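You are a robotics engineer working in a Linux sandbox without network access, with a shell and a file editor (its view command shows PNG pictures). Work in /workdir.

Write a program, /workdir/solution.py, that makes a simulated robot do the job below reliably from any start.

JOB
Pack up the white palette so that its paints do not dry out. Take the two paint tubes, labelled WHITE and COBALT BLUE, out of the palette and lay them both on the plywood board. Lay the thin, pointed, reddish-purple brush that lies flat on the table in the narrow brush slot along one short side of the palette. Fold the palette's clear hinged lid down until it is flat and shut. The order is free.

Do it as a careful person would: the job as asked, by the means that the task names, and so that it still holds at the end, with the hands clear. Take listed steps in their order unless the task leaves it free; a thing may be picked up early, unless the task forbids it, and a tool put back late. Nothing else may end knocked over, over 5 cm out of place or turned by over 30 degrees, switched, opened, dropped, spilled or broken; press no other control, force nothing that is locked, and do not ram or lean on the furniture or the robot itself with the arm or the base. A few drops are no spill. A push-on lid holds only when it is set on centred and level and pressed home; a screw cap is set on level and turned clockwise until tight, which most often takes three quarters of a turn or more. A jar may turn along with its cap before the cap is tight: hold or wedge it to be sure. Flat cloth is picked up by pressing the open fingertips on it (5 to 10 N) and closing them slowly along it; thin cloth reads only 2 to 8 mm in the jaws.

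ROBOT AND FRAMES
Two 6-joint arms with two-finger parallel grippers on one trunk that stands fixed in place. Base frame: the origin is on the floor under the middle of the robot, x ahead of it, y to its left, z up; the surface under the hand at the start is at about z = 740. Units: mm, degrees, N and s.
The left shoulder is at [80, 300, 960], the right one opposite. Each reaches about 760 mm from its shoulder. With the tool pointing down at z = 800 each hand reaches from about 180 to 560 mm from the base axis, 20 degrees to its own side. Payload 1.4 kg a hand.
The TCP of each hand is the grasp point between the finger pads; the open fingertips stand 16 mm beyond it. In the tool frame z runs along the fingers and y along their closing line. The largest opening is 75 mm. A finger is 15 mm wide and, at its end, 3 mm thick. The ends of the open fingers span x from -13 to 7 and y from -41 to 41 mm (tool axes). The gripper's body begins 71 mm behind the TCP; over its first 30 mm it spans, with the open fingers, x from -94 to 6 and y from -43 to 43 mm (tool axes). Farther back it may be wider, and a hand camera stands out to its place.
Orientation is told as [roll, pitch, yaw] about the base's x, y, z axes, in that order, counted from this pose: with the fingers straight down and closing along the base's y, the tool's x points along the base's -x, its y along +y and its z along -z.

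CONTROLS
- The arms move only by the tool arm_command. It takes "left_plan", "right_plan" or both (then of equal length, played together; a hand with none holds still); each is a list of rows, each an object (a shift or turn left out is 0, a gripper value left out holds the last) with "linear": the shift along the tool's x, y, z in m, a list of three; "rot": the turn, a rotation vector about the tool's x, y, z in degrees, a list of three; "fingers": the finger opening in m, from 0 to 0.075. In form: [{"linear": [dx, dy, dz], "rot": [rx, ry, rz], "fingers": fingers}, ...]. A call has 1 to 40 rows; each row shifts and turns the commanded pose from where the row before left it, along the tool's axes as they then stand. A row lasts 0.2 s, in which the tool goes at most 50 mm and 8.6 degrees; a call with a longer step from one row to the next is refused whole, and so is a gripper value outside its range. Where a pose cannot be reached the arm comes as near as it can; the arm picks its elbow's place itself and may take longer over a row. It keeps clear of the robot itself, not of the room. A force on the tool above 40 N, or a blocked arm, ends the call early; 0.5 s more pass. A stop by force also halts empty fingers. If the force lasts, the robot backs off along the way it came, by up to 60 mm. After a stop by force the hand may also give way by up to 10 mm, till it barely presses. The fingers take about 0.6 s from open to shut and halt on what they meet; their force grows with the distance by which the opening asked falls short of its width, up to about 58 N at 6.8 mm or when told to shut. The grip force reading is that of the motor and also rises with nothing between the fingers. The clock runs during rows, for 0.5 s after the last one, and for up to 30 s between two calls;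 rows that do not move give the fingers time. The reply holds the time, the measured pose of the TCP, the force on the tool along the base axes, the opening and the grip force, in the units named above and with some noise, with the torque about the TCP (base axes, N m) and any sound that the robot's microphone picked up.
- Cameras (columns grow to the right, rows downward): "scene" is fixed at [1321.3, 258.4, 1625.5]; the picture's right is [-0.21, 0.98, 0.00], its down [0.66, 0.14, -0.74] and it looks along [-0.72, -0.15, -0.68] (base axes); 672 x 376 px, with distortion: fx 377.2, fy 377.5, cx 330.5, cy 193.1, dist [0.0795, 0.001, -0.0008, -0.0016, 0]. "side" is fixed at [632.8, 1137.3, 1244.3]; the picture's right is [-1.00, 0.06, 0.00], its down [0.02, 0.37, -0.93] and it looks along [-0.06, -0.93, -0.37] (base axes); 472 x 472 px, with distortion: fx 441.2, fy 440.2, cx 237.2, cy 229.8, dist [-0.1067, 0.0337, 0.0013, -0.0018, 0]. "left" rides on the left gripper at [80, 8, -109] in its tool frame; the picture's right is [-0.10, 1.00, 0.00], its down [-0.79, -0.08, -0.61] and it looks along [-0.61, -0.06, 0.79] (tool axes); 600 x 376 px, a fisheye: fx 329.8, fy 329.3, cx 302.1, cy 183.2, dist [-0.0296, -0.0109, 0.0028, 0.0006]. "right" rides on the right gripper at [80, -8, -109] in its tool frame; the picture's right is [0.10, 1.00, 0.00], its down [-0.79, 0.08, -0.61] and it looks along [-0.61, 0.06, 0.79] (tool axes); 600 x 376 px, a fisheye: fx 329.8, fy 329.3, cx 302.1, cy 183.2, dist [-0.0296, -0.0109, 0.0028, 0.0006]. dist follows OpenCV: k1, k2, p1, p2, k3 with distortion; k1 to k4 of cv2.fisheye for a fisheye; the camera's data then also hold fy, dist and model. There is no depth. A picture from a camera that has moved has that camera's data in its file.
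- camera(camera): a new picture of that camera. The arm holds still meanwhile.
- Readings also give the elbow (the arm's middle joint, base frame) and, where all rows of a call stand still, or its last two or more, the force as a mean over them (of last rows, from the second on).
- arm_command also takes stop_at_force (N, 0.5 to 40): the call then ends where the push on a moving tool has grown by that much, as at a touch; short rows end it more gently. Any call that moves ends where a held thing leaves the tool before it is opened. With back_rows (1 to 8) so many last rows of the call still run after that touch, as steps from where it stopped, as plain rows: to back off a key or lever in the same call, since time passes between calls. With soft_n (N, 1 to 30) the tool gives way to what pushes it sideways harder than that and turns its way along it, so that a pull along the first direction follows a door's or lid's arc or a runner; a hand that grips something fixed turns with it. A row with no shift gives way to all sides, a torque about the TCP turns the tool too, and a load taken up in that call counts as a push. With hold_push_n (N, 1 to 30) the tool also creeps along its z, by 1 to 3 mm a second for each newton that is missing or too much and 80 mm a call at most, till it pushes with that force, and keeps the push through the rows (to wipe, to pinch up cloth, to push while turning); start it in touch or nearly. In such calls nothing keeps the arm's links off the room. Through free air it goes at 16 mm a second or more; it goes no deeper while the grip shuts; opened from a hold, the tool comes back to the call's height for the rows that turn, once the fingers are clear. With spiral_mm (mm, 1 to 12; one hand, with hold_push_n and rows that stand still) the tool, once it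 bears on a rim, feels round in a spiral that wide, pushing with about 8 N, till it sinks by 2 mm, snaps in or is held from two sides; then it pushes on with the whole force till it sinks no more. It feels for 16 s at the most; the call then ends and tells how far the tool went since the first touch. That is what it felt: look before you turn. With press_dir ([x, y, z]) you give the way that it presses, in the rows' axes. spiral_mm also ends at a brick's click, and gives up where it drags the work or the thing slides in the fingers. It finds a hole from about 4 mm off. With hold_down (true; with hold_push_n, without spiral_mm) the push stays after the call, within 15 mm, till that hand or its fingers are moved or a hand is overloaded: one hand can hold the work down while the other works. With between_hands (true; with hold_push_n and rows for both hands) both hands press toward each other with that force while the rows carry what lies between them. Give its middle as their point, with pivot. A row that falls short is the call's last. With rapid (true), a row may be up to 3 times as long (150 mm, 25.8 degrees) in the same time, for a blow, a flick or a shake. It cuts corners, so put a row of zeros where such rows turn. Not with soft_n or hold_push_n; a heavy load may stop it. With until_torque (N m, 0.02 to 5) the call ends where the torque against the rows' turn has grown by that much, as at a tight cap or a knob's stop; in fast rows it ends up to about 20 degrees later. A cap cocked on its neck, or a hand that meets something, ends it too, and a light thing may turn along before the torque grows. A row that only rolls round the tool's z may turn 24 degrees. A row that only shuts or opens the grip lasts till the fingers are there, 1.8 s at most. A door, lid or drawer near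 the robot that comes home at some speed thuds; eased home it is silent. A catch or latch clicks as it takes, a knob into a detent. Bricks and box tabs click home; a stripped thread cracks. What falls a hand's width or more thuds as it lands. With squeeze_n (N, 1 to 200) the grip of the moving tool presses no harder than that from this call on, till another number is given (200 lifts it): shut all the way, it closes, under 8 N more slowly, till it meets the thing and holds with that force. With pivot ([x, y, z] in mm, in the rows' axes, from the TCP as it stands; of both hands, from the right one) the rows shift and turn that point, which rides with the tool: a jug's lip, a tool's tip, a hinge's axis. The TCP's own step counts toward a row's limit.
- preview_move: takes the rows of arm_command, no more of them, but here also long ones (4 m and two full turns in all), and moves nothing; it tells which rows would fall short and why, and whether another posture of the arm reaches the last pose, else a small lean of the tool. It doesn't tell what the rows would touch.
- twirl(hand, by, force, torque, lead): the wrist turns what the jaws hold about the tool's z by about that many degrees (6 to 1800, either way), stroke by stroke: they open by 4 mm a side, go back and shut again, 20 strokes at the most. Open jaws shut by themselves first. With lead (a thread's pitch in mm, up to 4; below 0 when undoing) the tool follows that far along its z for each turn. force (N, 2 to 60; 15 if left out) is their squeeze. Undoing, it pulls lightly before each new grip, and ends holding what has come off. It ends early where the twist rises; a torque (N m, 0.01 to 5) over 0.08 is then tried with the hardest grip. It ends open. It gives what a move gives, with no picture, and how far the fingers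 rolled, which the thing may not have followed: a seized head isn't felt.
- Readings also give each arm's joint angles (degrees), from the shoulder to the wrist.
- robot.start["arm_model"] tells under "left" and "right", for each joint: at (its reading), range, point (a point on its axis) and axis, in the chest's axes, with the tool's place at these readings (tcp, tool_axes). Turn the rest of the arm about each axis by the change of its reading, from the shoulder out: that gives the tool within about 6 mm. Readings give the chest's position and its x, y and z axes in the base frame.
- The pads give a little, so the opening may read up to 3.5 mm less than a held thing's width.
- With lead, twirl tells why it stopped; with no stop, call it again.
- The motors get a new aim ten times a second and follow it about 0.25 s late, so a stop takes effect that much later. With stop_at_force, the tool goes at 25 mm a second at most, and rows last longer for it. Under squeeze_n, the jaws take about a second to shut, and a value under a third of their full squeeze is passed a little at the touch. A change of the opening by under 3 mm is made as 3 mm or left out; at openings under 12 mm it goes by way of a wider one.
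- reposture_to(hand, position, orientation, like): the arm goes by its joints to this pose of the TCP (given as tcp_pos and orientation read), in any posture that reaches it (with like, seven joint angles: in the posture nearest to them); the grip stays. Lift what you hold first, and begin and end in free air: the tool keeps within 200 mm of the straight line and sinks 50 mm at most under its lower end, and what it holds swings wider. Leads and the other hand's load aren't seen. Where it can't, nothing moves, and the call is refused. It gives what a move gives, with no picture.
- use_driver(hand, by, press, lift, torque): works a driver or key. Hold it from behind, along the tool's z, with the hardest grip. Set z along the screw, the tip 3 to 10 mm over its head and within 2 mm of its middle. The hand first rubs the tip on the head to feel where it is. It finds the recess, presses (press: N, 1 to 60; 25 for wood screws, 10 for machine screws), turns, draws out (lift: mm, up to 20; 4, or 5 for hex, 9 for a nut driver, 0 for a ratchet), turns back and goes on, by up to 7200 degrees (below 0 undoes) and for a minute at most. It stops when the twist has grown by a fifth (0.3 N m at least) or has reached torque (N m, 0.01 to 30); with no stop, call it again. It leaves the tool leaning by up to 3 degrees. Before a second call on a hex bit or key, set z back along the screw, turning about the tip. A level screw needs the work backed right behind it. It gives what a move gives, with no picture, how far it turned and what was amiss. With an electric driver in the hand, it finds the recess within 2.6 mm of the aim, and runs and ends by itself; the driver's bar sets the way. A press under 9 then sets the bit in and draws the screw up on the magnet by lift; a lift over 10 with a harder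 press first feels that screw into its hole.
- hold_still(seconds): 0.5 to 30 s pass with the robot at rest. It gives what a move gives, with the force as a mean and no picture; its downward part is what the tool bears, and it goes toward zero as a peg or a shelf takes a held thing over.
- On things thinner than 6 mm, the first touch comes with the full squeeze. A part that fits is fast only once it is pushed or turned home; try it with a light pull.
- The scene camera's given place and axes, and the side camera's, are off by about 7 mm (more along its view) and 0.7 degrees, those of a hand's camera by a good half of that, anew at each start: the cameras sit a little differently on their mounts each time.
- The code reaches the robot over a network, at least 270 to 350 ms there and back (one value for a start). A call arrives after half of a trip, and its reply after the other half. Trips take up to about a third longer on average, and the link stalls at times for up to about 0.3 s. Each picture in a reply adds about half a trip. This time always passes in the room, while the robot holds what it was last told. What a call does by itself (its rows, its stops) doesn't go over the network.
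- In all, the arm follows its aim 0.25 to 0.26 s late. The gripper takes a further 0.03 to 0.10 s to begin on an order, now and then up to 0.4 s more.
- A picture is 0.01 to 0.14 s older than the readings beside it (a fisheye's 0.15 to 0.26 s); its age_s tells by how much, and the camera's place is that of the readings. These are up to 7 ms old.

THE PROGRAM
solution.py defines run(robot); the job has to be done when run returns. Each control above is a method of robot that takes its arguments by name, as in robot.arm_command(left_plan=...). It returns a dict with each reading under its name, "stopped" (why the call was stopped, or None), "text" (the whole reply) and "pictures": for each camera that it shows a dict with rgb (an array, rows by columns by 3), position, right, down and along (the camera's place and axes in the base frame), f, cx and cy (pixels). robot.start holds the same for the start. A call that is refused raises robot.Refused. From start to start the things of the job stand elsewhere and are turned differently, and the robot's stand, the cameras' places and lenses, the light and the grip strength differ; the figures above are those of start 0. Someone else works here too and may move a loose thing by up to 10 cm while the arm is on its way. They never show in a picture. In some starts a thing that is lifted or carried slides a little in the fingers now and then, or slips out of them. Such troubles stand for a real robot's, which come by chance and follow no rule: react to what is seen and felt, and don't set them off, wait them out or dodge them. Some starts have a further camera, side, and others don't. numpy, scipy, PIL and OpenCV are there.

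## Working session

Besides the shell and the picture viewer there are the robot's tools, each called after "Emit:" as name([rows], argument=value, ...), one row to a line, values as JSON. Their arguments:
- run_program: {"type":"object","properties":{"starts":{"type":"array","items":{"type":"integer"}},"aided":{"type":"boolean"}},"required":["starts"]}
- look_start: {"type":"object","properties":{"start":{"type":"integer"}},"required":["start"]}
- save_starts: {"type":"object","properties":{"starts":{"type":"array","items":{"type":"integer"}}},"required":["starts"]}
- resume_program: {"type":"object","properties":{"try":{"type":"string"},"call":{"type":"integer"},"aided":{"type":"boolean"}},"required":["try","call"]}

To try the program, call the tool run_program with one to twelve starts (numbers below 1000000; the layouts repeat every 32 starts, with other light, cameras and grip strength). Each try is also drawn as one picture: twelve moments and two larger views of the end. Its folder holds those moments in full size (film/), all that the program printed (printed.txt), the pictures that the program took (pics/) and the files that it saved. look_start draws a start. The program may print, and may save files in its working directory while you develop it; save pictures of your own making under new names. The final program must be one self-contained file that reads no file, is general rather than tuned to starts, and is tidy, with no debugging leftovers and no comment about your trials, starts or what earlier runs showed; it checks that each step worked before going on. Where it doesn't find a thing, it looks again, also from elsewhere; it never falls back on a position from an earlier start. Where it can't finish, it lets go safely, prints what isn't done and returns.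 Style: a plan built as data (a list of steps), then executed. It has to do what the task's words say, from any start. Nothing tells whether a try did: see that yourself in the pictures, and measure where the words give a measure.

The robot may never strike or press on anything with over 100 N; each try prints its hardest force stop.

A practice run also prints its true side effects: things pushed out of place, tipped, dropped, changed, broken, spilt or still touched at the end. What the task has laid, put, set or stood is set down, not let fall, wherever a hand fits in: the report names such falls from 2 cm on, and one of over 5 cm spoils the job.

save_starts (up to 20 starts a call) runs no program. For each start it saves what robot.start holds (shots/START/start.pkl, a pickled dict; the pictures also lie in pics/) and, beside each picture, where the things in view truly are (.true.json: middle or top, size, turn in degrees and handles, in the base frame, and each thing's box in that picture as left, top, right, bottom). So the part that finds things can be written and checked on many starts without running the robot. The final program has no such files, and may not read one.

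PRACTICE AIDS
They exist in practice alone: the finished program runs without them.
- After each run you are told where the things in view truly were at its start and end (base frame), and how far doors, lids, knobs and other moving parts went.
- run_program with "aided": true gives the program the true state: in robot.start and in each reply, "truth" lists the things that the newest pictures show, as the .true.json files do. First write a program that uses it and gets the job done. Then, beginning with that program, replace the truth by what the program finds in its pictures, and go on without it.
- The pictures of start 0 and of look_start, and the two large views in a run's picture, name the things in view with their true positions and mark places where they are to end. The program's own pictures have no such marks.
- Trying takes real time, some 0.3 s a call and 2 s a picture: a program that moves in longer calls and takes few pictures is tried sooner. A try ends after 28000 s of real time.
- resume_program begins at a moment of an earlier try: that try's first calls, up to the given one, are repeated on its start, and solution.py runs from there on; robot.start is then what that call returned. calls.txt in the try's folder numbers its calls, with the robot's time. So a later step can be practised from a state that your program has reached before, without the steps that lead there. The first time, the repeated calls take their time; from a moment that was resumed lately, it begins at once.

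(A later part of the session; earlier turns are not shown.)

```bash
cd /workdir/dev; cat p2_world.py
```

```text
# ---------------------------------------------------------------- landmarks and calibration

LANDMARKS = ("palette", "board")
OUTLINE, FOOT, DETAIL = range(3)


def palette_edges(eye):
    """Edges seen from `eye`: points, direction, the way from bright to dark, and the kind."""
    for points, along, normal in sides(PALETTE_HALF, 7, 16):
        rim = points - RIM_INSET * normal + [0, 0, RIM_HEIGHT]
        across = np.cross(along, eye - rim[0])
        across /= np.linalg.norm(across)
        wall_shows = (eye - points[0]) @ normal > 0.1 * eye[2]
        yield rim + RIM_RADIUS * across, along, across, DETAIL if wall_shows else OUTLINE
        yield rim - RIM_RADIUS * across, along, -across, DETAIL
        if wall_shows:
            yield points - FOOT_INSET * normal, along, normal, FOOT
    for x, sign in zip(DIVIDER_X, (-1, 1)):
        points = np.linspace([x, -84, DIVIDER_HEIGHT], [x, 84, DIVIDER_HEIGHT], 25)
        yield points, [0, 1, 0], [sign, 0, 0], DETAIL


def board_edges():
    for points, along, normal in sides(BOARD_HALF, 10, 8):
        yield points + [0, 0, BOARD_HEIGHT], along, normal, OUTLINE


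def border(half, grow, z):
    return np.concatenate([points + grow * normal + [0, 0, z] for points, _, normal in sides(half, 24, 10)])


def spot_landmark(view, name, area):
    """The likeliest place of the palette or the board: (score, x, y, heading)."""
    colour = view.colour
    warmth = (colour[..., 0] - colour[..., 2]) / (colour[..., 0] + 0.1)
    bright = ramp(colour.mean(2), 1.4, 2.1)
    if name == "board":
        image = bright * ramp(warmth, 0.05, 0.18) - 0.4
        probes = [("wood", border(BOARD_HALF, -10, BOARD_HEIGHT), 0.7),
                  ("wood", border(BOARD_HALF / 2, 0, BOARD_HEIGHT), 0.3),
                  ("wood", border(BOARD_HALF, 12, BOARD_HEIGHT), -1)]
        return next(sweep(view, {"wood": image}, probes, area, np.arange(0, 180, 4), 6))
    pale = bright * ramp(np.ptp(colour, axis=2) / (colour.max(2) + 0.1), 0.3, 0.18) - 0.4
    coolness = (colour[..., 2] - colour[..., 0]) / (colour[..., 2] + 0.5)
    images = {"pale": pale, "warm": bright * ramp(warmth, 0.25, 0.5), "blue": ramp(coolness, 0.1, 0.4)}
    probes = [("pale", border(PALETTE_HALF, -4, RIM_HEIGHT), 1),
              ("pale", border(PALETTE_HALF, 8, RIM_HEIGHT), -0.6),
              ("pale", border(PALETTE_HALF, 8, 0), -0.6),
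              ("pale", np.r_[BLUE_PAINT, WARM_PAINT], -0.4),
              ("blue", BLUE_PAINT, 0.3), ("warm", WARM_PAINT, 0.2)]
    return next(sweep(view, images, probes, area, np.arange(-60, 61, 4), 4))


def landmark_pose(name, place):
    """A place is x, y, heading and the tilt about a long foot edge, as when a thing lies under it."""
    foot = np.array([0, -(PALETTE_HALF if name == "palette" else BOARD_HALF)[1], 0])
    tilt = turn([place[3], 0, 0])
    return flat_pose(*place[:3]) @ pose(tilt, foot - tilt @ foot)


class EdgeFit:
    """Fits the landmarks' edges to a picture.

    `change` holds the camera's turn and shift and the change of each landmark's place; `prior` is
    its covariance before the fit and `spread` after it. `seen` tells for each landmark how many
    outline points were in view and which share of them lay on an edge.
    """

    def __init__(self, view, places, prior, change, reach):
        self.view, self.places, self.change = view, places, change.copy()
        self.image = view.colour.mean(2)
        stiffness = np.linalg.inv(prior)
        for radius in [r for r in (36, 24, 14, 8, 5, 3, 3) if r <= reach]:
            self.lay_out()
            pixels, normals, offsets, found, visible = self.search(radius)
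            scale = max(0.7, radius / 4)
            slopes = np.stack([((self.pixels(self.change + step) - pixels) * normals).sum(1) * 100
                               for step in 0.01 * np.eye(14)], 1)
            for _ in range(6):
                errors = ((self.pixels(self.change) - pixels) * normals).sum(1) - offsets
                weights = found / (1 + (errors / scale) ** 2) / (2 * scale) ** 2
                information = slopes.T @ (slopes * weights[:, None]) + stiffness
                self.change -= np.linalg.solve(information, slopes.T @ (weights * errors) + stiffness @ self.change)
        self.spread = np.linalg.inv(information)
        hits = found & (np.abs(errors) < 1.5)
        self.score = hits.sum() - 0.3 * (visible & ~hits).sum() - self.change @ stiffness @ self.change
        self.seen = {}
        for index, name in enumerate(LANDMARKS):
            outline = visible & (self.owner == index) & (self.kind != DETAIL)
            self.seen[name] = outline.sum(), hits[outline].sum() / max(1, outline.sum())

    def camera(self, change):
        return pose(turn(change[:3]) @ self.view.pose[:3, :3], self.view.pose[:3, 3] + change[3:6])

    def frames(self, change):
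        return [landmark_pose(*item) for item in zip(LANDMARKS, self.places + change[6:].reshape(2, 4))]

    def lay_out(self):
        eye = carry(inverse(self.frames(self.change)[0]), self.camera(self.change)[:3, 3])
        edges = [(*edge, 0) for edge in palette_edges(eye)] + [(*edge, 1) for edge in board_edges()]
        points, *traits = zip(*edges)
        self.points = np.concatenate(points)
        counts = [len(part) for part in points]
        self.along, self.across, self.kind, self.owner = (np.repeat(trait, counts, 0) for trait in traits)

    def pixels(self, change, offset=0.0):
        points = self.points + offset
        placed = [carry(frame, points[self.owner == i]) for i, frame in enumerate(self.frames(change))]
        return self.view.project(np.concatenate(placed), self.camera(change))

    def search(self, radius):
        """Look across each edge for the steepest fall from bright to dark."""
        pixels = self.pixels(self.change)
        normals = (self.pixels(self.change, self.along) - pixels)[:, ::-1] * [-1, 1]
        normals *= np.sign(((self.pixels(self.change, self.across) - pixels) * normals).sum(1))[:, None]
        normals /= np.linalg.norm(normals, axis=1)[:, None] + 1e-9
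        steps = np.arange(-radius - 1.5, radius + 1.6, 0.5)
        lines = pixels[:, None] + steps[:, None] * normals[:, None]
        profile, free = sample(self.image, lines), sample(self.view.free, lines) > 0.99
        on_table = (self.kind == FOOT) | ((self.kind == OUTLINE) & (radius > 3))
        profile = np.where(on_table[:, None], np.clip(profile, 0.9, 1.8), profile)
        fall = (profile[:, :-4] - profile[:, 4:]) * (free[:, :-4] & free[:, 4:])
        best = np.argmax(fall[:, 1:-1] * (1 - 0.3 * (steps[3:-3] / radius) ** 2), 1) + 1
        before, peak, after = (fall[np.arange(len(best)), best + i] for i in (-1, 0, 1))
        visible = free[:, len(steps) // 2 - 4] & free[:, len(steps) // 2 + 4]
        found = visible & (peak >= np.maximum(before, after)) & (np.minimum(before, after) > 0)
        found &= np.where(self.kind == DETAIL, (peak > 0.08) & (radius <= 5), peak > 0.14)
        offsets = steps[best + 2] + 0.25 * (before - after) / np.minimum(before - 2 * peak + after, -1e-6)
        return pixels, normals, np.where(found, offsets, 0), found, visible

    def doubtful(self):
        return [name for name, (count, share) in self.seen.items() if count >= 20 and share < 0.7]


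class World:
    """A Kalman filter over the landmarks' places and the errors of both arms.

    An arm's errors are six joint offsets, a shift of its base, a shift of its tool, and a turn and
    a shift of its camera on the mount.
    """

    PLACE = {"palette": slice(0, 4), "board": slice(4, 8)}
    ERRORS = {"left": slice(8, 26), "right": slice(26, 44)}
    ARM_DOUBT = [0.7, 0.5, 1.0, 2.5, 2.5, 2.5, 8, 8, 3, 5, 5, 3, 0.5, 0.5, 0.5, 4, 3, 4]

    def __init__(self, start):
        self.chains = {hand: Chain(start, hand) for hand in HANDS}
        self.mounts = {hand: inverse(read_pose(start, hand)) @ View(start["pictures"][hand]).pose
                       for hand in HANDS}
        self.state = np.zeros(44)
        self.spread = np.diag(np.square([1, 1, 1, 0.5, 1, 1, 1, 0.01] + 2 * self.ARM_DOUBT))
        self.random = np.random.default_rng(0)
        for hand, chain in self.chains.items():
            # Whatever the single errors are, together they leave the TCP within some millimetres.
            slopes = self.slopes(lambda state: self.true_pose(hand, chain.home, state)[:3, 3])
            self.observe(slopes, np.zeros(3), 5.0)

    def frame(self, name):
        return landmark_pose(name, self.state[self.PLACE[name]])

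    def true_pose(self, hand, angles, state=None):
        errors = (self.state if state is None else state)[self.ERRORS[hand]]
        frame = self.chains[hand].forward(angles + errors[:6])
        return shifted(frame, errors[6:9] + frame[:3, :3] @ errors[9:12])

    def angles_for(self, hand, goal, near=None, **margin):
        """The joint readings at which the tool truly stands at `goal`, and the miss."""
        errors, chain = self.state[self.ERRORS[hand]], self.chains[hand]
        goal = shifted(goal, -errors[6:9] - goal[:3, :3] @ errors[9:12])
        return chain.solve(goal, near, offsets=errors[:6], **margin)

    def mount(self, hand, state=None):
        errors, mount = (self.state if state is None else state)[self.ERRORS[hand]], self.mounts[hand]
        return pose(turn(errors[12:15]) @ mount[:3, :3], mount[:3, 3] + errors[15:18])

    def slopes(self, function):
        value = function(self.state)
        return np.stack([(function(self.state + step) - value) * 100 for step in 0.01 * np.eye(44)], 1)

    def observe(self, slopes, surprise, noise):
        expected = slopes @ self.spread @ slopes.T + noise ** 2 * np.eye(len(surprise))
        gain = self.spread @ slopes.T @ np.linalg.inv(expected)
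        self.state += gain @ surprise
        self.spread -= gain @ expected @ gain.T

    def loosen(self, name, shift, angle, tilt=0.0):
        """Allow for a landmark having moved."""
        part = self.PLACE[name]
        self.spread[part, part] += np.diag(np.square([shift, shift, angle, tilt]))

    def put(self, name, place):
        """Start a landmark anew from a rough x, y and heading."""
        self.state[self.PLACE[name]][:3] = place
        self.loosen(name, 30, 4)

    def level_palette(self):
        self.state[3] = self.spread[3, :] = self.spread[:, 3] = 0
        self.loosen("palette", 5, 2, 0.01)

    def register(self, view, angles=None, gap=None):
        """Find where the camera truly stood for this view, and learn from that."""
        hand = view.hand

        def camera(state):
            return self.true_pose(hand, angles, state) @ self.mount(hand, state) if hand else view.pose

        def local(state):
            frame = camera(state)
            return np.r_[turn_of(frame @ inverse(view.pose)), frame[:3, 3], state[:8]]

        if hand:
            view.pose = camera(self.state)
            view.hide_hand(self.mount(hand), gap)
        for name in LANDMARKS:
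            self.loosen(name, 0.6, 0.12)
        slopes = self.slopes(local)
        wobble = [0.3] * 3 + [1.0] * 3 if hand else [0.7] * 3 + [9.0] * 3
        prior = slopes @ self.spread @ slopes.T + np.diag(np.square(wobble + [0] * 8))
        fit, moved = self.best_fit(view, prior)
        view.seen = fit.seen
        if not any(count * share >= 18 and share >= 0.45 for count, share in fit.seen.values()):
            return
        self.spread[:8, :8] += moved[6:, 6:]
        gain = self.spread @ slopes.T @ np.linalg.inv(prior + moved)
        self.state += gain @ fit.change
        self.spread -= gain @ (prior + moved - fit.spread) @ gain.T
        view.pose = fit.camera(fit.change)

    def best_fit(self, view, prior):
        """The best fit, and what had to be added to the prior for a landmark that was moved."""
        places, still = self.state[:8].reshape(2, 4).copy(), np.zeros((14, 14))
        starts = [(np.zeros(14), 8), (np.zeros(14), 36)]
        if view.hand and np.trace(prior[:3, :3]) > 2:
            starts += [(change, 24) for change in self.random.multivariate_normal(np.zeros(14), prior, 24)]
        best = None
        for change, reach in starts:
            fit = EdgeFit(view, places, prior, change, reach)
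            if best is None or fit.score > best.score:
                best = fit
            if not best.doubtful():
                return best, still
        result = best, still
        for name in best.doubtful():
            index = LANDMARKS.index(name)
            part = slice(6 + 4 * index, 9 + 4 * index)
            moved, jump = still.copy(), np.zeros(14)
            moved[part, part] = np.diag(np.square([60, 60, 20]))
            jump[part] = np.array(spot_landmark(view, name, around(self.frame(name), 140))[1:]) - places[index, :3]
            jump[part.stop - 1] = wrapped(2 * jump[part.stop - 1]) / 2
            for change, reach in ((np.zeros(14), 36), (jump, 14)):
                fit = EdgeFit(view, places, prior + moved, change, reach)
                if fit.score > result[0].score + 15 and fit.seen[name][1] >= 0.6:
                    result = fit, moved
        return result

    def learn_fingertips(self, view, gap):
        """Place the camera on its mount by the open fingertips, seen against a bright ground."""
        corners = (FINGER_CORNER + [0, gap / 2, 0]) * [[1, -1, 1], [1, 1, 1]]

        def expected(state):
            return view.project(corners, self.mount(view.hand, state)).ravel()

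        found = [fingertip_pixel(view, pixel) for pixel in expected(self.state).reshape(2, 2)]
        if any(pixel is None for pixel in found):
            return False
        surprise = np.ravel(found) - expected(self.state)
        if abs(surprise[1] - surprise[3]) > 6:
            return False
        self.observe(self.slopes(expected), surprise, 0.6)
        return True


def fingertip_pixel(view, near):
    """The top of the dark wedge that rises into a window round `near`; None if there is none."""
    left, top = np.rint(near).astype(int) - 32
    window = view.rgb[top:top + 72, left:left + 64].max(2)
    window = cv2.resize(window, None, fx=4, fy=4, interpolation=cv2.INTER_LINEAR)
    finger, ground = np.percentile(window[-40:], 15), np.percentile(window[:160], 60)
    if ground < 1.8 * finger + 10:
        return None
    _, labels = cv2.connectedComponents((window < 0.58 * finger + 0.42 * ground).astype(np.uint8))
    if not labels[-1].any():
        return None
    wedge = labels == np.bincount(labels[-1][labels[-1] > 0]).argmax()
    widths = wedge.sum(1) / 4
    tip = np.argmax(widths >= 2)
    if not 8 < tip < len(widths) - 64 or not 8 < widths[tip + 32] < 19 or widths[tip + 12] > 12:
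        return None
    if (np.maximum.accumulate(widths) - widths)[tip:tip + 64].max() > 1:
        return None
    column = np.nonzero(wedge[tip:tip + 8])[1].mean()
    return np.array([left, top]) + (np.array([column, tip]) + 0.5) / 4 - 0.5
```

```bash
cd /workdir/dev; cat p3_find.py p4_arm.py
```

```text
# ---------------------------------------------------------------- tubes and brush

# A thing's frame lies in its middle, with x toward the tube's cap or the brush's bristles.
TUBE_SHAPE = np.array([[-56, 19.5, 0.5], [-10, 16.5, 7.5], [38, 13, 13], [49, 9, 9], [61.5, 9, 9]])  # x, half y, half z
TUBE_RISE, TUBE_PITCH = 8.0, 8.0
BRUSH_HALF, BRUSH_RISE, FERRULE_X = 95.5, 4.0, 42.0


@dataclass
class Sighting:
    score: float
    frame: np.ndarray
    name: str


def rod_pose(x, y, z, heading, pitch=0.0):
    return pose(turn([0, 0, heading]) @ turn([0, -pitch, 0]), [x, y, z])


def unit(vectors):
    return vectors / np.linalg.norm(vectors, axis=-1, keepdims=True)


def grid(xs, ys=(0,), zs=(0,)):
    return np.array(list(itertools.product(xs, ys, zs)), float)


def climb(score, start, steps):
    """The place of the nearest peak of `score`."""
    simplex = np.r_[[start], start + np.diag(steps)]
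    options = {"initial_simplex": simplex, "xatol": 0.1, "fatol": 1e-3, "maxfev": 60 * len(start)}
    return minimize(lambda place: -score(place), start, method="Nelder-Mead", options=options).x


class TubeFinder:
    """Finds pale, lettered things with the outline of a tube."""

    def __init__(self, view):
        self.view = view
        low, high = view.colour.min(2), view.colour.max(2)
        tint = 1 - low / (high + 1e-3)
        self.pale = ramp(low, 1.1, 1.7) * ramp(tint, 0.28, 0.12)
        self.white = ramp(low, 1.1, 2.8) * ramp(tint, 0.26, 0.04)
        self.blue = ramp(1 - view.colour[..., :2].max(2) / (high + 1e-3), 0.25, 0.45) * ramp(high, 0.8, 1.4)

    def candidates(self, area, floor, count):
        z = floor + TUBE_RISE
        flanks = np.r_[grid((-45, -30, -15), (-24, 24), (z - 4,)), grid((5, 20, 35), (-20, 20), (z + 4,)),
                       grid((55,), (-15, 15), (z + 8,))]
        probes = [("pale", grid((-45, -30, -15, 0), (-11, 0, 11), (z,)), 0.5),
                  ("label", grid((15, 30), (-7, 0, 7), (z + 8,)), 0.3),
                  ("pale", grid((52, 58), (-3, 3), (z + 8,)), 0.3),
                  ("pale", flanks[flanks[:, 1] > 0], -0.3), ("pale", flanks[flanks[:, 1] < 0], -0.3),
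                  ("pale", grid((-64, -70), (-10, 0, 10), (z - 8,)), -0.25),
                  ("pale", grid((76, 82), (-4, 4), (z + 8,)), -0.15)]
        images = {"pale": self.white - 0.4, "label": np.maximum(self.white, self.blue) - 0.4}
        return itertools.islice(sweep(self.view, images, probes, area, np.arange(-180, 180, 8), 3), count)

    def outline(self, frame):
        """The two flanks, the crimp and the cap, each as points and the outline's direction there."""
        eye = carry(inverse(frame), self.view.pose[:3, 3])
        up = eye * [0, 1, 1] / np.hypot(*eye[1:])
        across = np.cross(up, [1, 0, 0])

        def flank(xs, side):
            wide, high = (np.interp(xs, TUBE_SHAPE[:, 0], TUBE_SHAPE[:, i]) for i in (1, 2))
            return grid(xs) + side * np.hypot(wide * across[1], high * across[2])[:, None] * across

        arc = np.radians(np.linspace(20, 160, 6))[:, None]
        face = [61.5, 0, 0] + 9 * (np.cos(arc) * across - np.sign(eye[0] - 61.5) * np.sin(arc) * up)
        body = np.linspace(-54, 38, 17)
        return [flank(body, 1), flank(body, -1), grid((-56,), np.linspace(-17, 17, 8)),
                np.r_[flank([50, 55, 60], 1), face, flank([60, 55, 50], -1)]]

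    def edges(self, frame):
        """How clear each part of the outline is, from 0 to 1; a hidden part counts as unclear."""
        parts = self.outline(frame)
        corners = self.view.project(carry(frame, np.concatenate(parts)))
        normals = np.diff(corners, axis=0)[:, ::-1] * [-1, 1]
        normals *= 1.5 / (np.linalg.norm(normals, axis=1)[:, None] + 1e-9)
        pixels = (corners[1:] + corners[:-1]) / 2 + np.multiply.outer([1, -1], normals)
        one, other = np.log(sample(self.view.colour, pixels) + 0.5)
        step = np.abs((one - other).mean(1)) + 1.5 * np.ptp(one - other, axis=1)
        clear = np.where(sample(self.view.free, pixels).min(0) > 0.99, step / (step + 0.25), 0.3)
        ends = np.cumsum([len(part) for part in parts])
        return np.array([clear[end - len(part):end - 1].mean() for part, end in zip(parts, ends)])

    def on_top(self, image, frame, xs):
        points = grid(xs, np.linspace(-0.6, 0.6, 13), (0.8,))
        for i in (1, 2):
            points[:, i] *= np.interp(points[:, 0], TUBE_SHAPE[:, 0], TUBE_SHAPE[:, i])
        points = carry(frame, points)
        values = self.view.read(image, points)[self.view.read(self.view.free, points) > 0.99]
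        return values if len(values) else np.zeros(1)

    def judge(self, frame):
        edges = self.edges(frame)
        band = self.on_top(self.blue, frame, range(16, 31, 2)).mean()
        letters = self.on_top(self.view.grey, frame, range(-48, -5, 2))
        ink = 1 - np.percentile(letters, 8) / (np.percentile(letters, 80) + 1e-3)
        marks = [self.on_top(self.pale, frame, range(-48, 8, 4)).mean(), self.on_top(self.pale, frame, (53, 58)).mean(),
                 max(band, self.on_top(self.pale, frame, range(16, 31, 2)).mean()), 0.2 + 0.8 * ramp(ink, 0.05, 0.2)]
        score = np.exp(np.log(np.r_[ramp(edges, 0.2, 0.62), marks] + 1e-3).mean())
        return Sighting(score, frame, "blue tube" if band > 0.4 else "white tube")

    def refine(self, start, floor):
        """Fit the outline of a tube that lies near `start`, about `floor` above the table."""
        def frame(place):
            x, y, heading, lift = place
            return rod_pose(x, y, TABLE + floor + TUBE_RISE + lift, heading, TUBE_PITCH + lift)

        def score(place):
            return self.edges(frame(place)) @ [0.3, 0.3, 0.15, 0.25] - 0.001 * (place[3] - 0.5) ** 2

        return self.judge(frame(climb(score, np.r_[start[:2, 3], heading_of(start[:3, 0]), 0.5], [2, 2, 3, 1])))

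    def find(self, area, floor, count=12):
        """Sightings of tubes, best first."""
        found = [self.refine(flat_pose(*place), floor) for _, *place in self.candidates(area, floor, count)]
        return sorted(found, key=lambda sighting: -sighting.score)


@dataclass
class Trace:
    """A brush as one picture shows it: rays along the handle, `whole` if they run up to the ferrule."""
    score: float
    eye: np.ndarray
    rays: np.ndarray
    whole: bool

    def misses(self, frame):
        normals = unit(np.cross(frame[:3, 0], self.rays))
        ferrule = carry(frame, [FERRULE_X, 0, 0]) - self.eye
        along = self.whole * np.cross(normals[-1], self.rays[-1]) @ ferrule
        return np.r_[normals @ ferrule * np.sqrt(6 / len(normals)), along]


def fit_brush(traces, frame, level=True):
    """The brush's pose that suits the traces; a `level` brush keeps the height and pitch of `frame`."""
    start = np.r_[frame[:3, 3], heading_of(frame[:3, 0]), np.degrees(np.arcsin(frame[2, 0]))]
    hold = np.array([0.01, 0.01, 20 if level else 0.02, 0.01, 20 if level else 0.02])

    def misses(place):
        return np.concatenate([trace.misses(rod_pose(*place)) for trace in traces] + [hold * (place - start)])

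    return rod_pose(*least_squares(misses, start).x)


class BrushFinder:
    """Finds the purple handle with the brass ferrule at its end."""

    def __init__(self, view):
        self.view = view
        red, green, blue = np.moveaxis(view.colour, 2, 0)
        self.purple = ramp((red - green) / (red + green + 0.3), 0.06, 0.4)
        self.purple *= ramp((blue - green) / (np.abs(red - green) + 0.1), 0.0, 0.15)
        self.brass = ramp((green - blue) / (green + blue + 0.3), 0.03, 0.25) * ramp(red - green, -0.05, 0.05)

    def candidates(self, area, floor, count):
        z, handle = (floor + BRUSH_RISE,), np.linspace(-88, 36, 14)
        probes = [("purple", grid(handle, (0,), z), 1), ("purple", grid(handle[::2], (-10, 10), z), -1),
                  ("purple", grid((-112, -104, 50, 58, 66), (0,), z), -0.3),
                  ("brass", grid((48, 57, 66), (0,), z), 0.2), ("brass", grid((52, 62), (-10, 10), z), -0.2)]
        images = {"purple": self.purple, "brass": self.brass}
        return itertools.islice(sweep(self.view, images, probes, area, np.arange(-180, 180, 3), 3), count)

    def trace(self, frame):
        """Follow the handle where it lies near `frame`; None if it does not."""
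        eye, xs = self.view.pose[:3, 3], np.arange(-140, 90, 0.5)
        across = unit(np.cross(frame[:3, 0], eye - frame[:3, 3]))
        points = carry(frame, grid(xs))[:, None] + np.arange(-10, 10.1, 0.5)[:, None] * across
        free = self.view.read(self.view.free, points) > 0.99
        purple = self.view.read(self.purple, points) * free
        free = free[:, 11:-11].all(1)
        depth = purple[:, 8:-8].max(1) - np.maximum(purple[:, 0], purple[:, -1])
        full = np.sort(depth)[-60]
        rows = np.nonzero(free & (depth > max(0.45 * full, 0.05)))[0]
        gaps = np.nonzero(np.diff(np.cumsum(free)[rows]) > 24)[0]
        rows = max(np.split(rows, gaps + 1), key=len)
        if len(rows) < 40:
            return None
        rays = unit((points[rows] * purple[rows, :, None]).sum(1) / purple[rows].sum(1)[:, None] - eye)
        expected = free & (xs > -BRUSH_HALF) & (xs < FERRULE_X)
        overlap = expected[rows].sum() / max(expected.sum() + (~expected[rows]).sum(), 100)
        return Trace(overlap * min(1.0, 0.4 + full), eye, rays, free[rows[-1] + 1:][:10].sum() == 10)

    def refine(self, frame):
        for _ in range(3):
            trace = self.trace(frame)
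            if trace is None:
                return Sighting(0.0, frame, "brush")
            frame = fit_brush([trace], frame)
        return Sighting(trace.score, frame, "brush")

    def ferrule(self, frame):
        """How much brass shows where the frame has the ferrule, unlike the ground beside it."""
        points = carry(frame, grid(range(46, 68, 2), (-1, 0, 1, -9, 9))).reshape(-1, 5, 3)
        brass, free = self.view.read(self.brass, points), self.view.read(self.view.free, points)[:, 1]
        colour = np.log(self.view.read(self.view.colour, points) + 0.5)
        unlike = np.abs(colour[:, 3:] - colour[:, 1:2]).max(2).min(1)
        return np.mean(free * brass[:, :3].mean(1) * ramp(unlike, 0.03, 0.15))

    def find(self, area, floor, count=3):
        """Sightings of a brush that lies about `floor` above the table, best first."""
        found = []
        for _, x, y, heading in self.candidates(area, floor, count):
            frame = self.refine(rod_pose(x, y, TABLE + floor + BRUSH_RISE, heading)).frame
            for start in (frame, frame @ flat_pose(FERRULE_X - BRUSH_HALF, 0, 180, 0)):
                item = self.refine(start)
                found.append(replace(item, score=item.score * (0.4 + 0.6 * ramp(self.ferrule(item.frame), 0.05, 0.4))))
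        return sorted(found, key=lambda sighting: -sighting.score)
# ---------------------------------------------------------------- arms

def between(start, goal, shift, angle):
    """Poses on the straight way from start to goal, at most `shift` and `angle` apart."""
    step = inverse(start) @ goal
    rotation = turn_of(step)
    count = int(max(np.linalg.norm(step[:3, 3]) / shift, np.linalg.norm(rotation) / angle)) + 1
    return [start @ pose(turn(rotation * part), step[:3, 3] * part) for part in np.arange(1, count + 1) / count]


class Arm:
    """Moves one hand to true poses.

    `wanted` are the joint readings that the arm is to have, and `lead` is how far the command runs
    ahead of them, against friction or in order to press. `aim` is the pose last commanded.
    """

    LAG = np.array([0.2, 0.7, 0.45, 0.3, 0.4, 0.27])  # how far friction holds each joint back
    STIFFNESS = np.array([1400, 1400, 1400, 250, 250, 250])  # N mm for each degree
    STILL = {"linear": [0, 0, 0]}

    def __init__(self, robot, world, hand):
        self.robot, self.world, self.hand = robot, world, hand
        self.chain = world.chains[hand]
        self.reply = robot.start
        self.sounds = []
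        self.take_stock()

    @property
    def gap(self):
        return self.reply[self.hand + "_finger_gap"]

    @property
    def push(self):
        """How hard the hand bears down."""
        return self.reply.get(self.hand + "_mean force", self.reply[self.hand + "_force"])[2]

    def take_stock(self):
        self.aim, self.wanted, self.lead = read_pose(self.reply, self.hand), self.angles(), np.zeros(6)

    def angles(self, frame=None):
        near = np.array(self.reply[self.hand + "_joint angles"])[JOINTS]
        return self.chain.solve(read_pose(self.reply, self.hand) if frame is None else frame, near, margin=-1)[0]

    def where(self):
        return self.world.true_pose(self.hand, self.angles())

    def bearing(self, point):
        return heading_of(point - self.chain.points[0])

    def reaches(self, goal):
        return self.world.angles_for(self.hand, goal, margin=(5, 5, 16, 4, 6, 6))[1] < 0.5

    def angles_for(self, goal, near=None):
        angles, miss = self.world.angles_for(self.hand, goal, near)
        if miss > 15:
            raise Setback(f"the way is out of the {self.hand} arm's reach")
        return angles

    def look(self):
        view = View(self.robot.camera(camera=self.hand)["pictures"][self.hand], self.hand)
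        self.world.register(view, self.angles(view.pose @ inverse(self.world.mounts[self.hand])), self.gap)
        return view

    def send(self, rows, **options):
        """Run the rows; returns why they were cut short, if they were."""
        self.reply = self.robot.arm_command(**{self.hand + "_plan": rows}, **options)
        self.sounds += [line for line in self.reply["text"].splitlines() if line.startswith("heard")]
        return self.reply["stopped"] or ("out of reach" if "out of reach" in self.reply["text"] else None)

    def play(self, commands, rest=1):
        rows = []
        for command in commands:
            for aim in between(self.aim, self.chain.forward(command), 48, 8.3):
                step, self.aim = inverse(self.aim) @ aim, aim
                rows.append({"linear": (step[:3, 3] / 1000).tolist(), "rot": turn_of(step).tolist()})
        rows += [self.STILL] * rest
        for first in range(0, len(rows), 40):
            trouble = self.send(rows[first:first + 40])
            if trouble:
                self.send([self.STILL])
                self.take_stock()
                raise Setback(f"the {self.hand} arm stopped: {trouble}")

    def fingers(self, gap, rest=1, **options):
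        self.send([{"fingers": float(np.clip(gap, 0, 75)) / 1000}] + [self.STILL] * rest, **options)

    def follow(self, postures, speed):
        """Run through the postures at `speed` mm a second, starting and ending softly."""
        postures = np.array([self.wanted] + postures)
        frames = [self.chain.forward(angles) for angles in postures]
        steps = [inverse(one) @ other for one, other in zip(frames, frames[1:])]
        rows = [max(np.linalg.norm(step[:3, 3]) / (0.2 * speed), np.linalg.norm(turn_of(step)) / 6) for step in steps]
        clock = np.r_[0, np.cumsum(np.add(rows, 1e-6))]
        count = int(clock[-1]) + (3 if clock[-1] > 1 else 1)
        pace = np.minimum(3, np.minimum(np.arange(count) + 1, count - np.arange(count)))
        commands = []
        for time in np.cumsum(pace) / pace.sum() * clock[-1]:
            angles = np.array([np.interp(time, clock, joint) for joint in postures.T])
            step, self.wanted = angles - self.wanted, angles
            self.lead += (self.LAG * np.sign(step) - self.lead) * np.minimum(1, np.abs(step) / 0.15)
            commands.append(angles + self.lead)
        self.play(commands)

    def glide(self, *goals, speed=60):
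        """Go along straight lines through the goals."""
        start, postures = self.world.true_pose(self.hand, self.wanted), [self.wanted]
        for goal in goals:
            for frame in between(start, goal, 20, 6):
                postures.append(self.angles_for(frame, postures[-1]))
            start = goal
        self.follow(postures[1:], speed)

    def travel(self, goal, clear=TABLE + 80, speed=160):
        """Rise to the height `clear`, swing by the joints to above the goal, and come down on it."""
        def raised(angles):
            frame = self.world.true_pose(self.hand, angles)
            return self.world.angles_for(self.hand, at_height(frame, max(frame[2, 3], clear)), angles)[0]

        last = self.angles_for(goal)
        first, above = raised(self.wanted), raised(last)
        swing = np.linspace(first, above, int(np.abs(above - first).max() / 5) + 2)
        self.follow([raised(angles) for angles in swing] + [last], speed)

    def settle(self, goal, tolerance=1.0, tries=4):
        """Work off what the soft joints leave of a move; returns the shift that is still missing."""
        self.wanted, command = self.angles_for(goal, self.wanted), self.wanted + self.lead
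        for attempt in range(tries + 1):
            self.lead = command - self.wanted
            missing = goal[:3, 3] - self.where()[:3, 3]
            if attempt == tries or (np.hypot(*missing[:2]) < tolerance and abs(missing[2]) < 1.5 * tolerance):
                return missing
            angles = self.angles()
            way = np.sign(self.wanted - angles)
            stretch = way * np.clip(way * (command - angles), 0.7 * self.LAG, 2.5 * self.LAG)
            command = np.where(np.abs(self.wanted - angles) > 0.06, self.wanted + stretch, command)
            self.play([command])

    def bear(self, force):
        """Bear straight down with about `force` newtons from where the hand is."""
        self.wanted = self.angles()
        frame, points, axes = self.chain.links(self.wanted)
        self.lead = np.cross(axes, carry(frame, FINGERTIPS) - points) @ [0, 0, -force] / self.STIFFNESS
        self.play([self.wanted + self.lead], rest=2)
```

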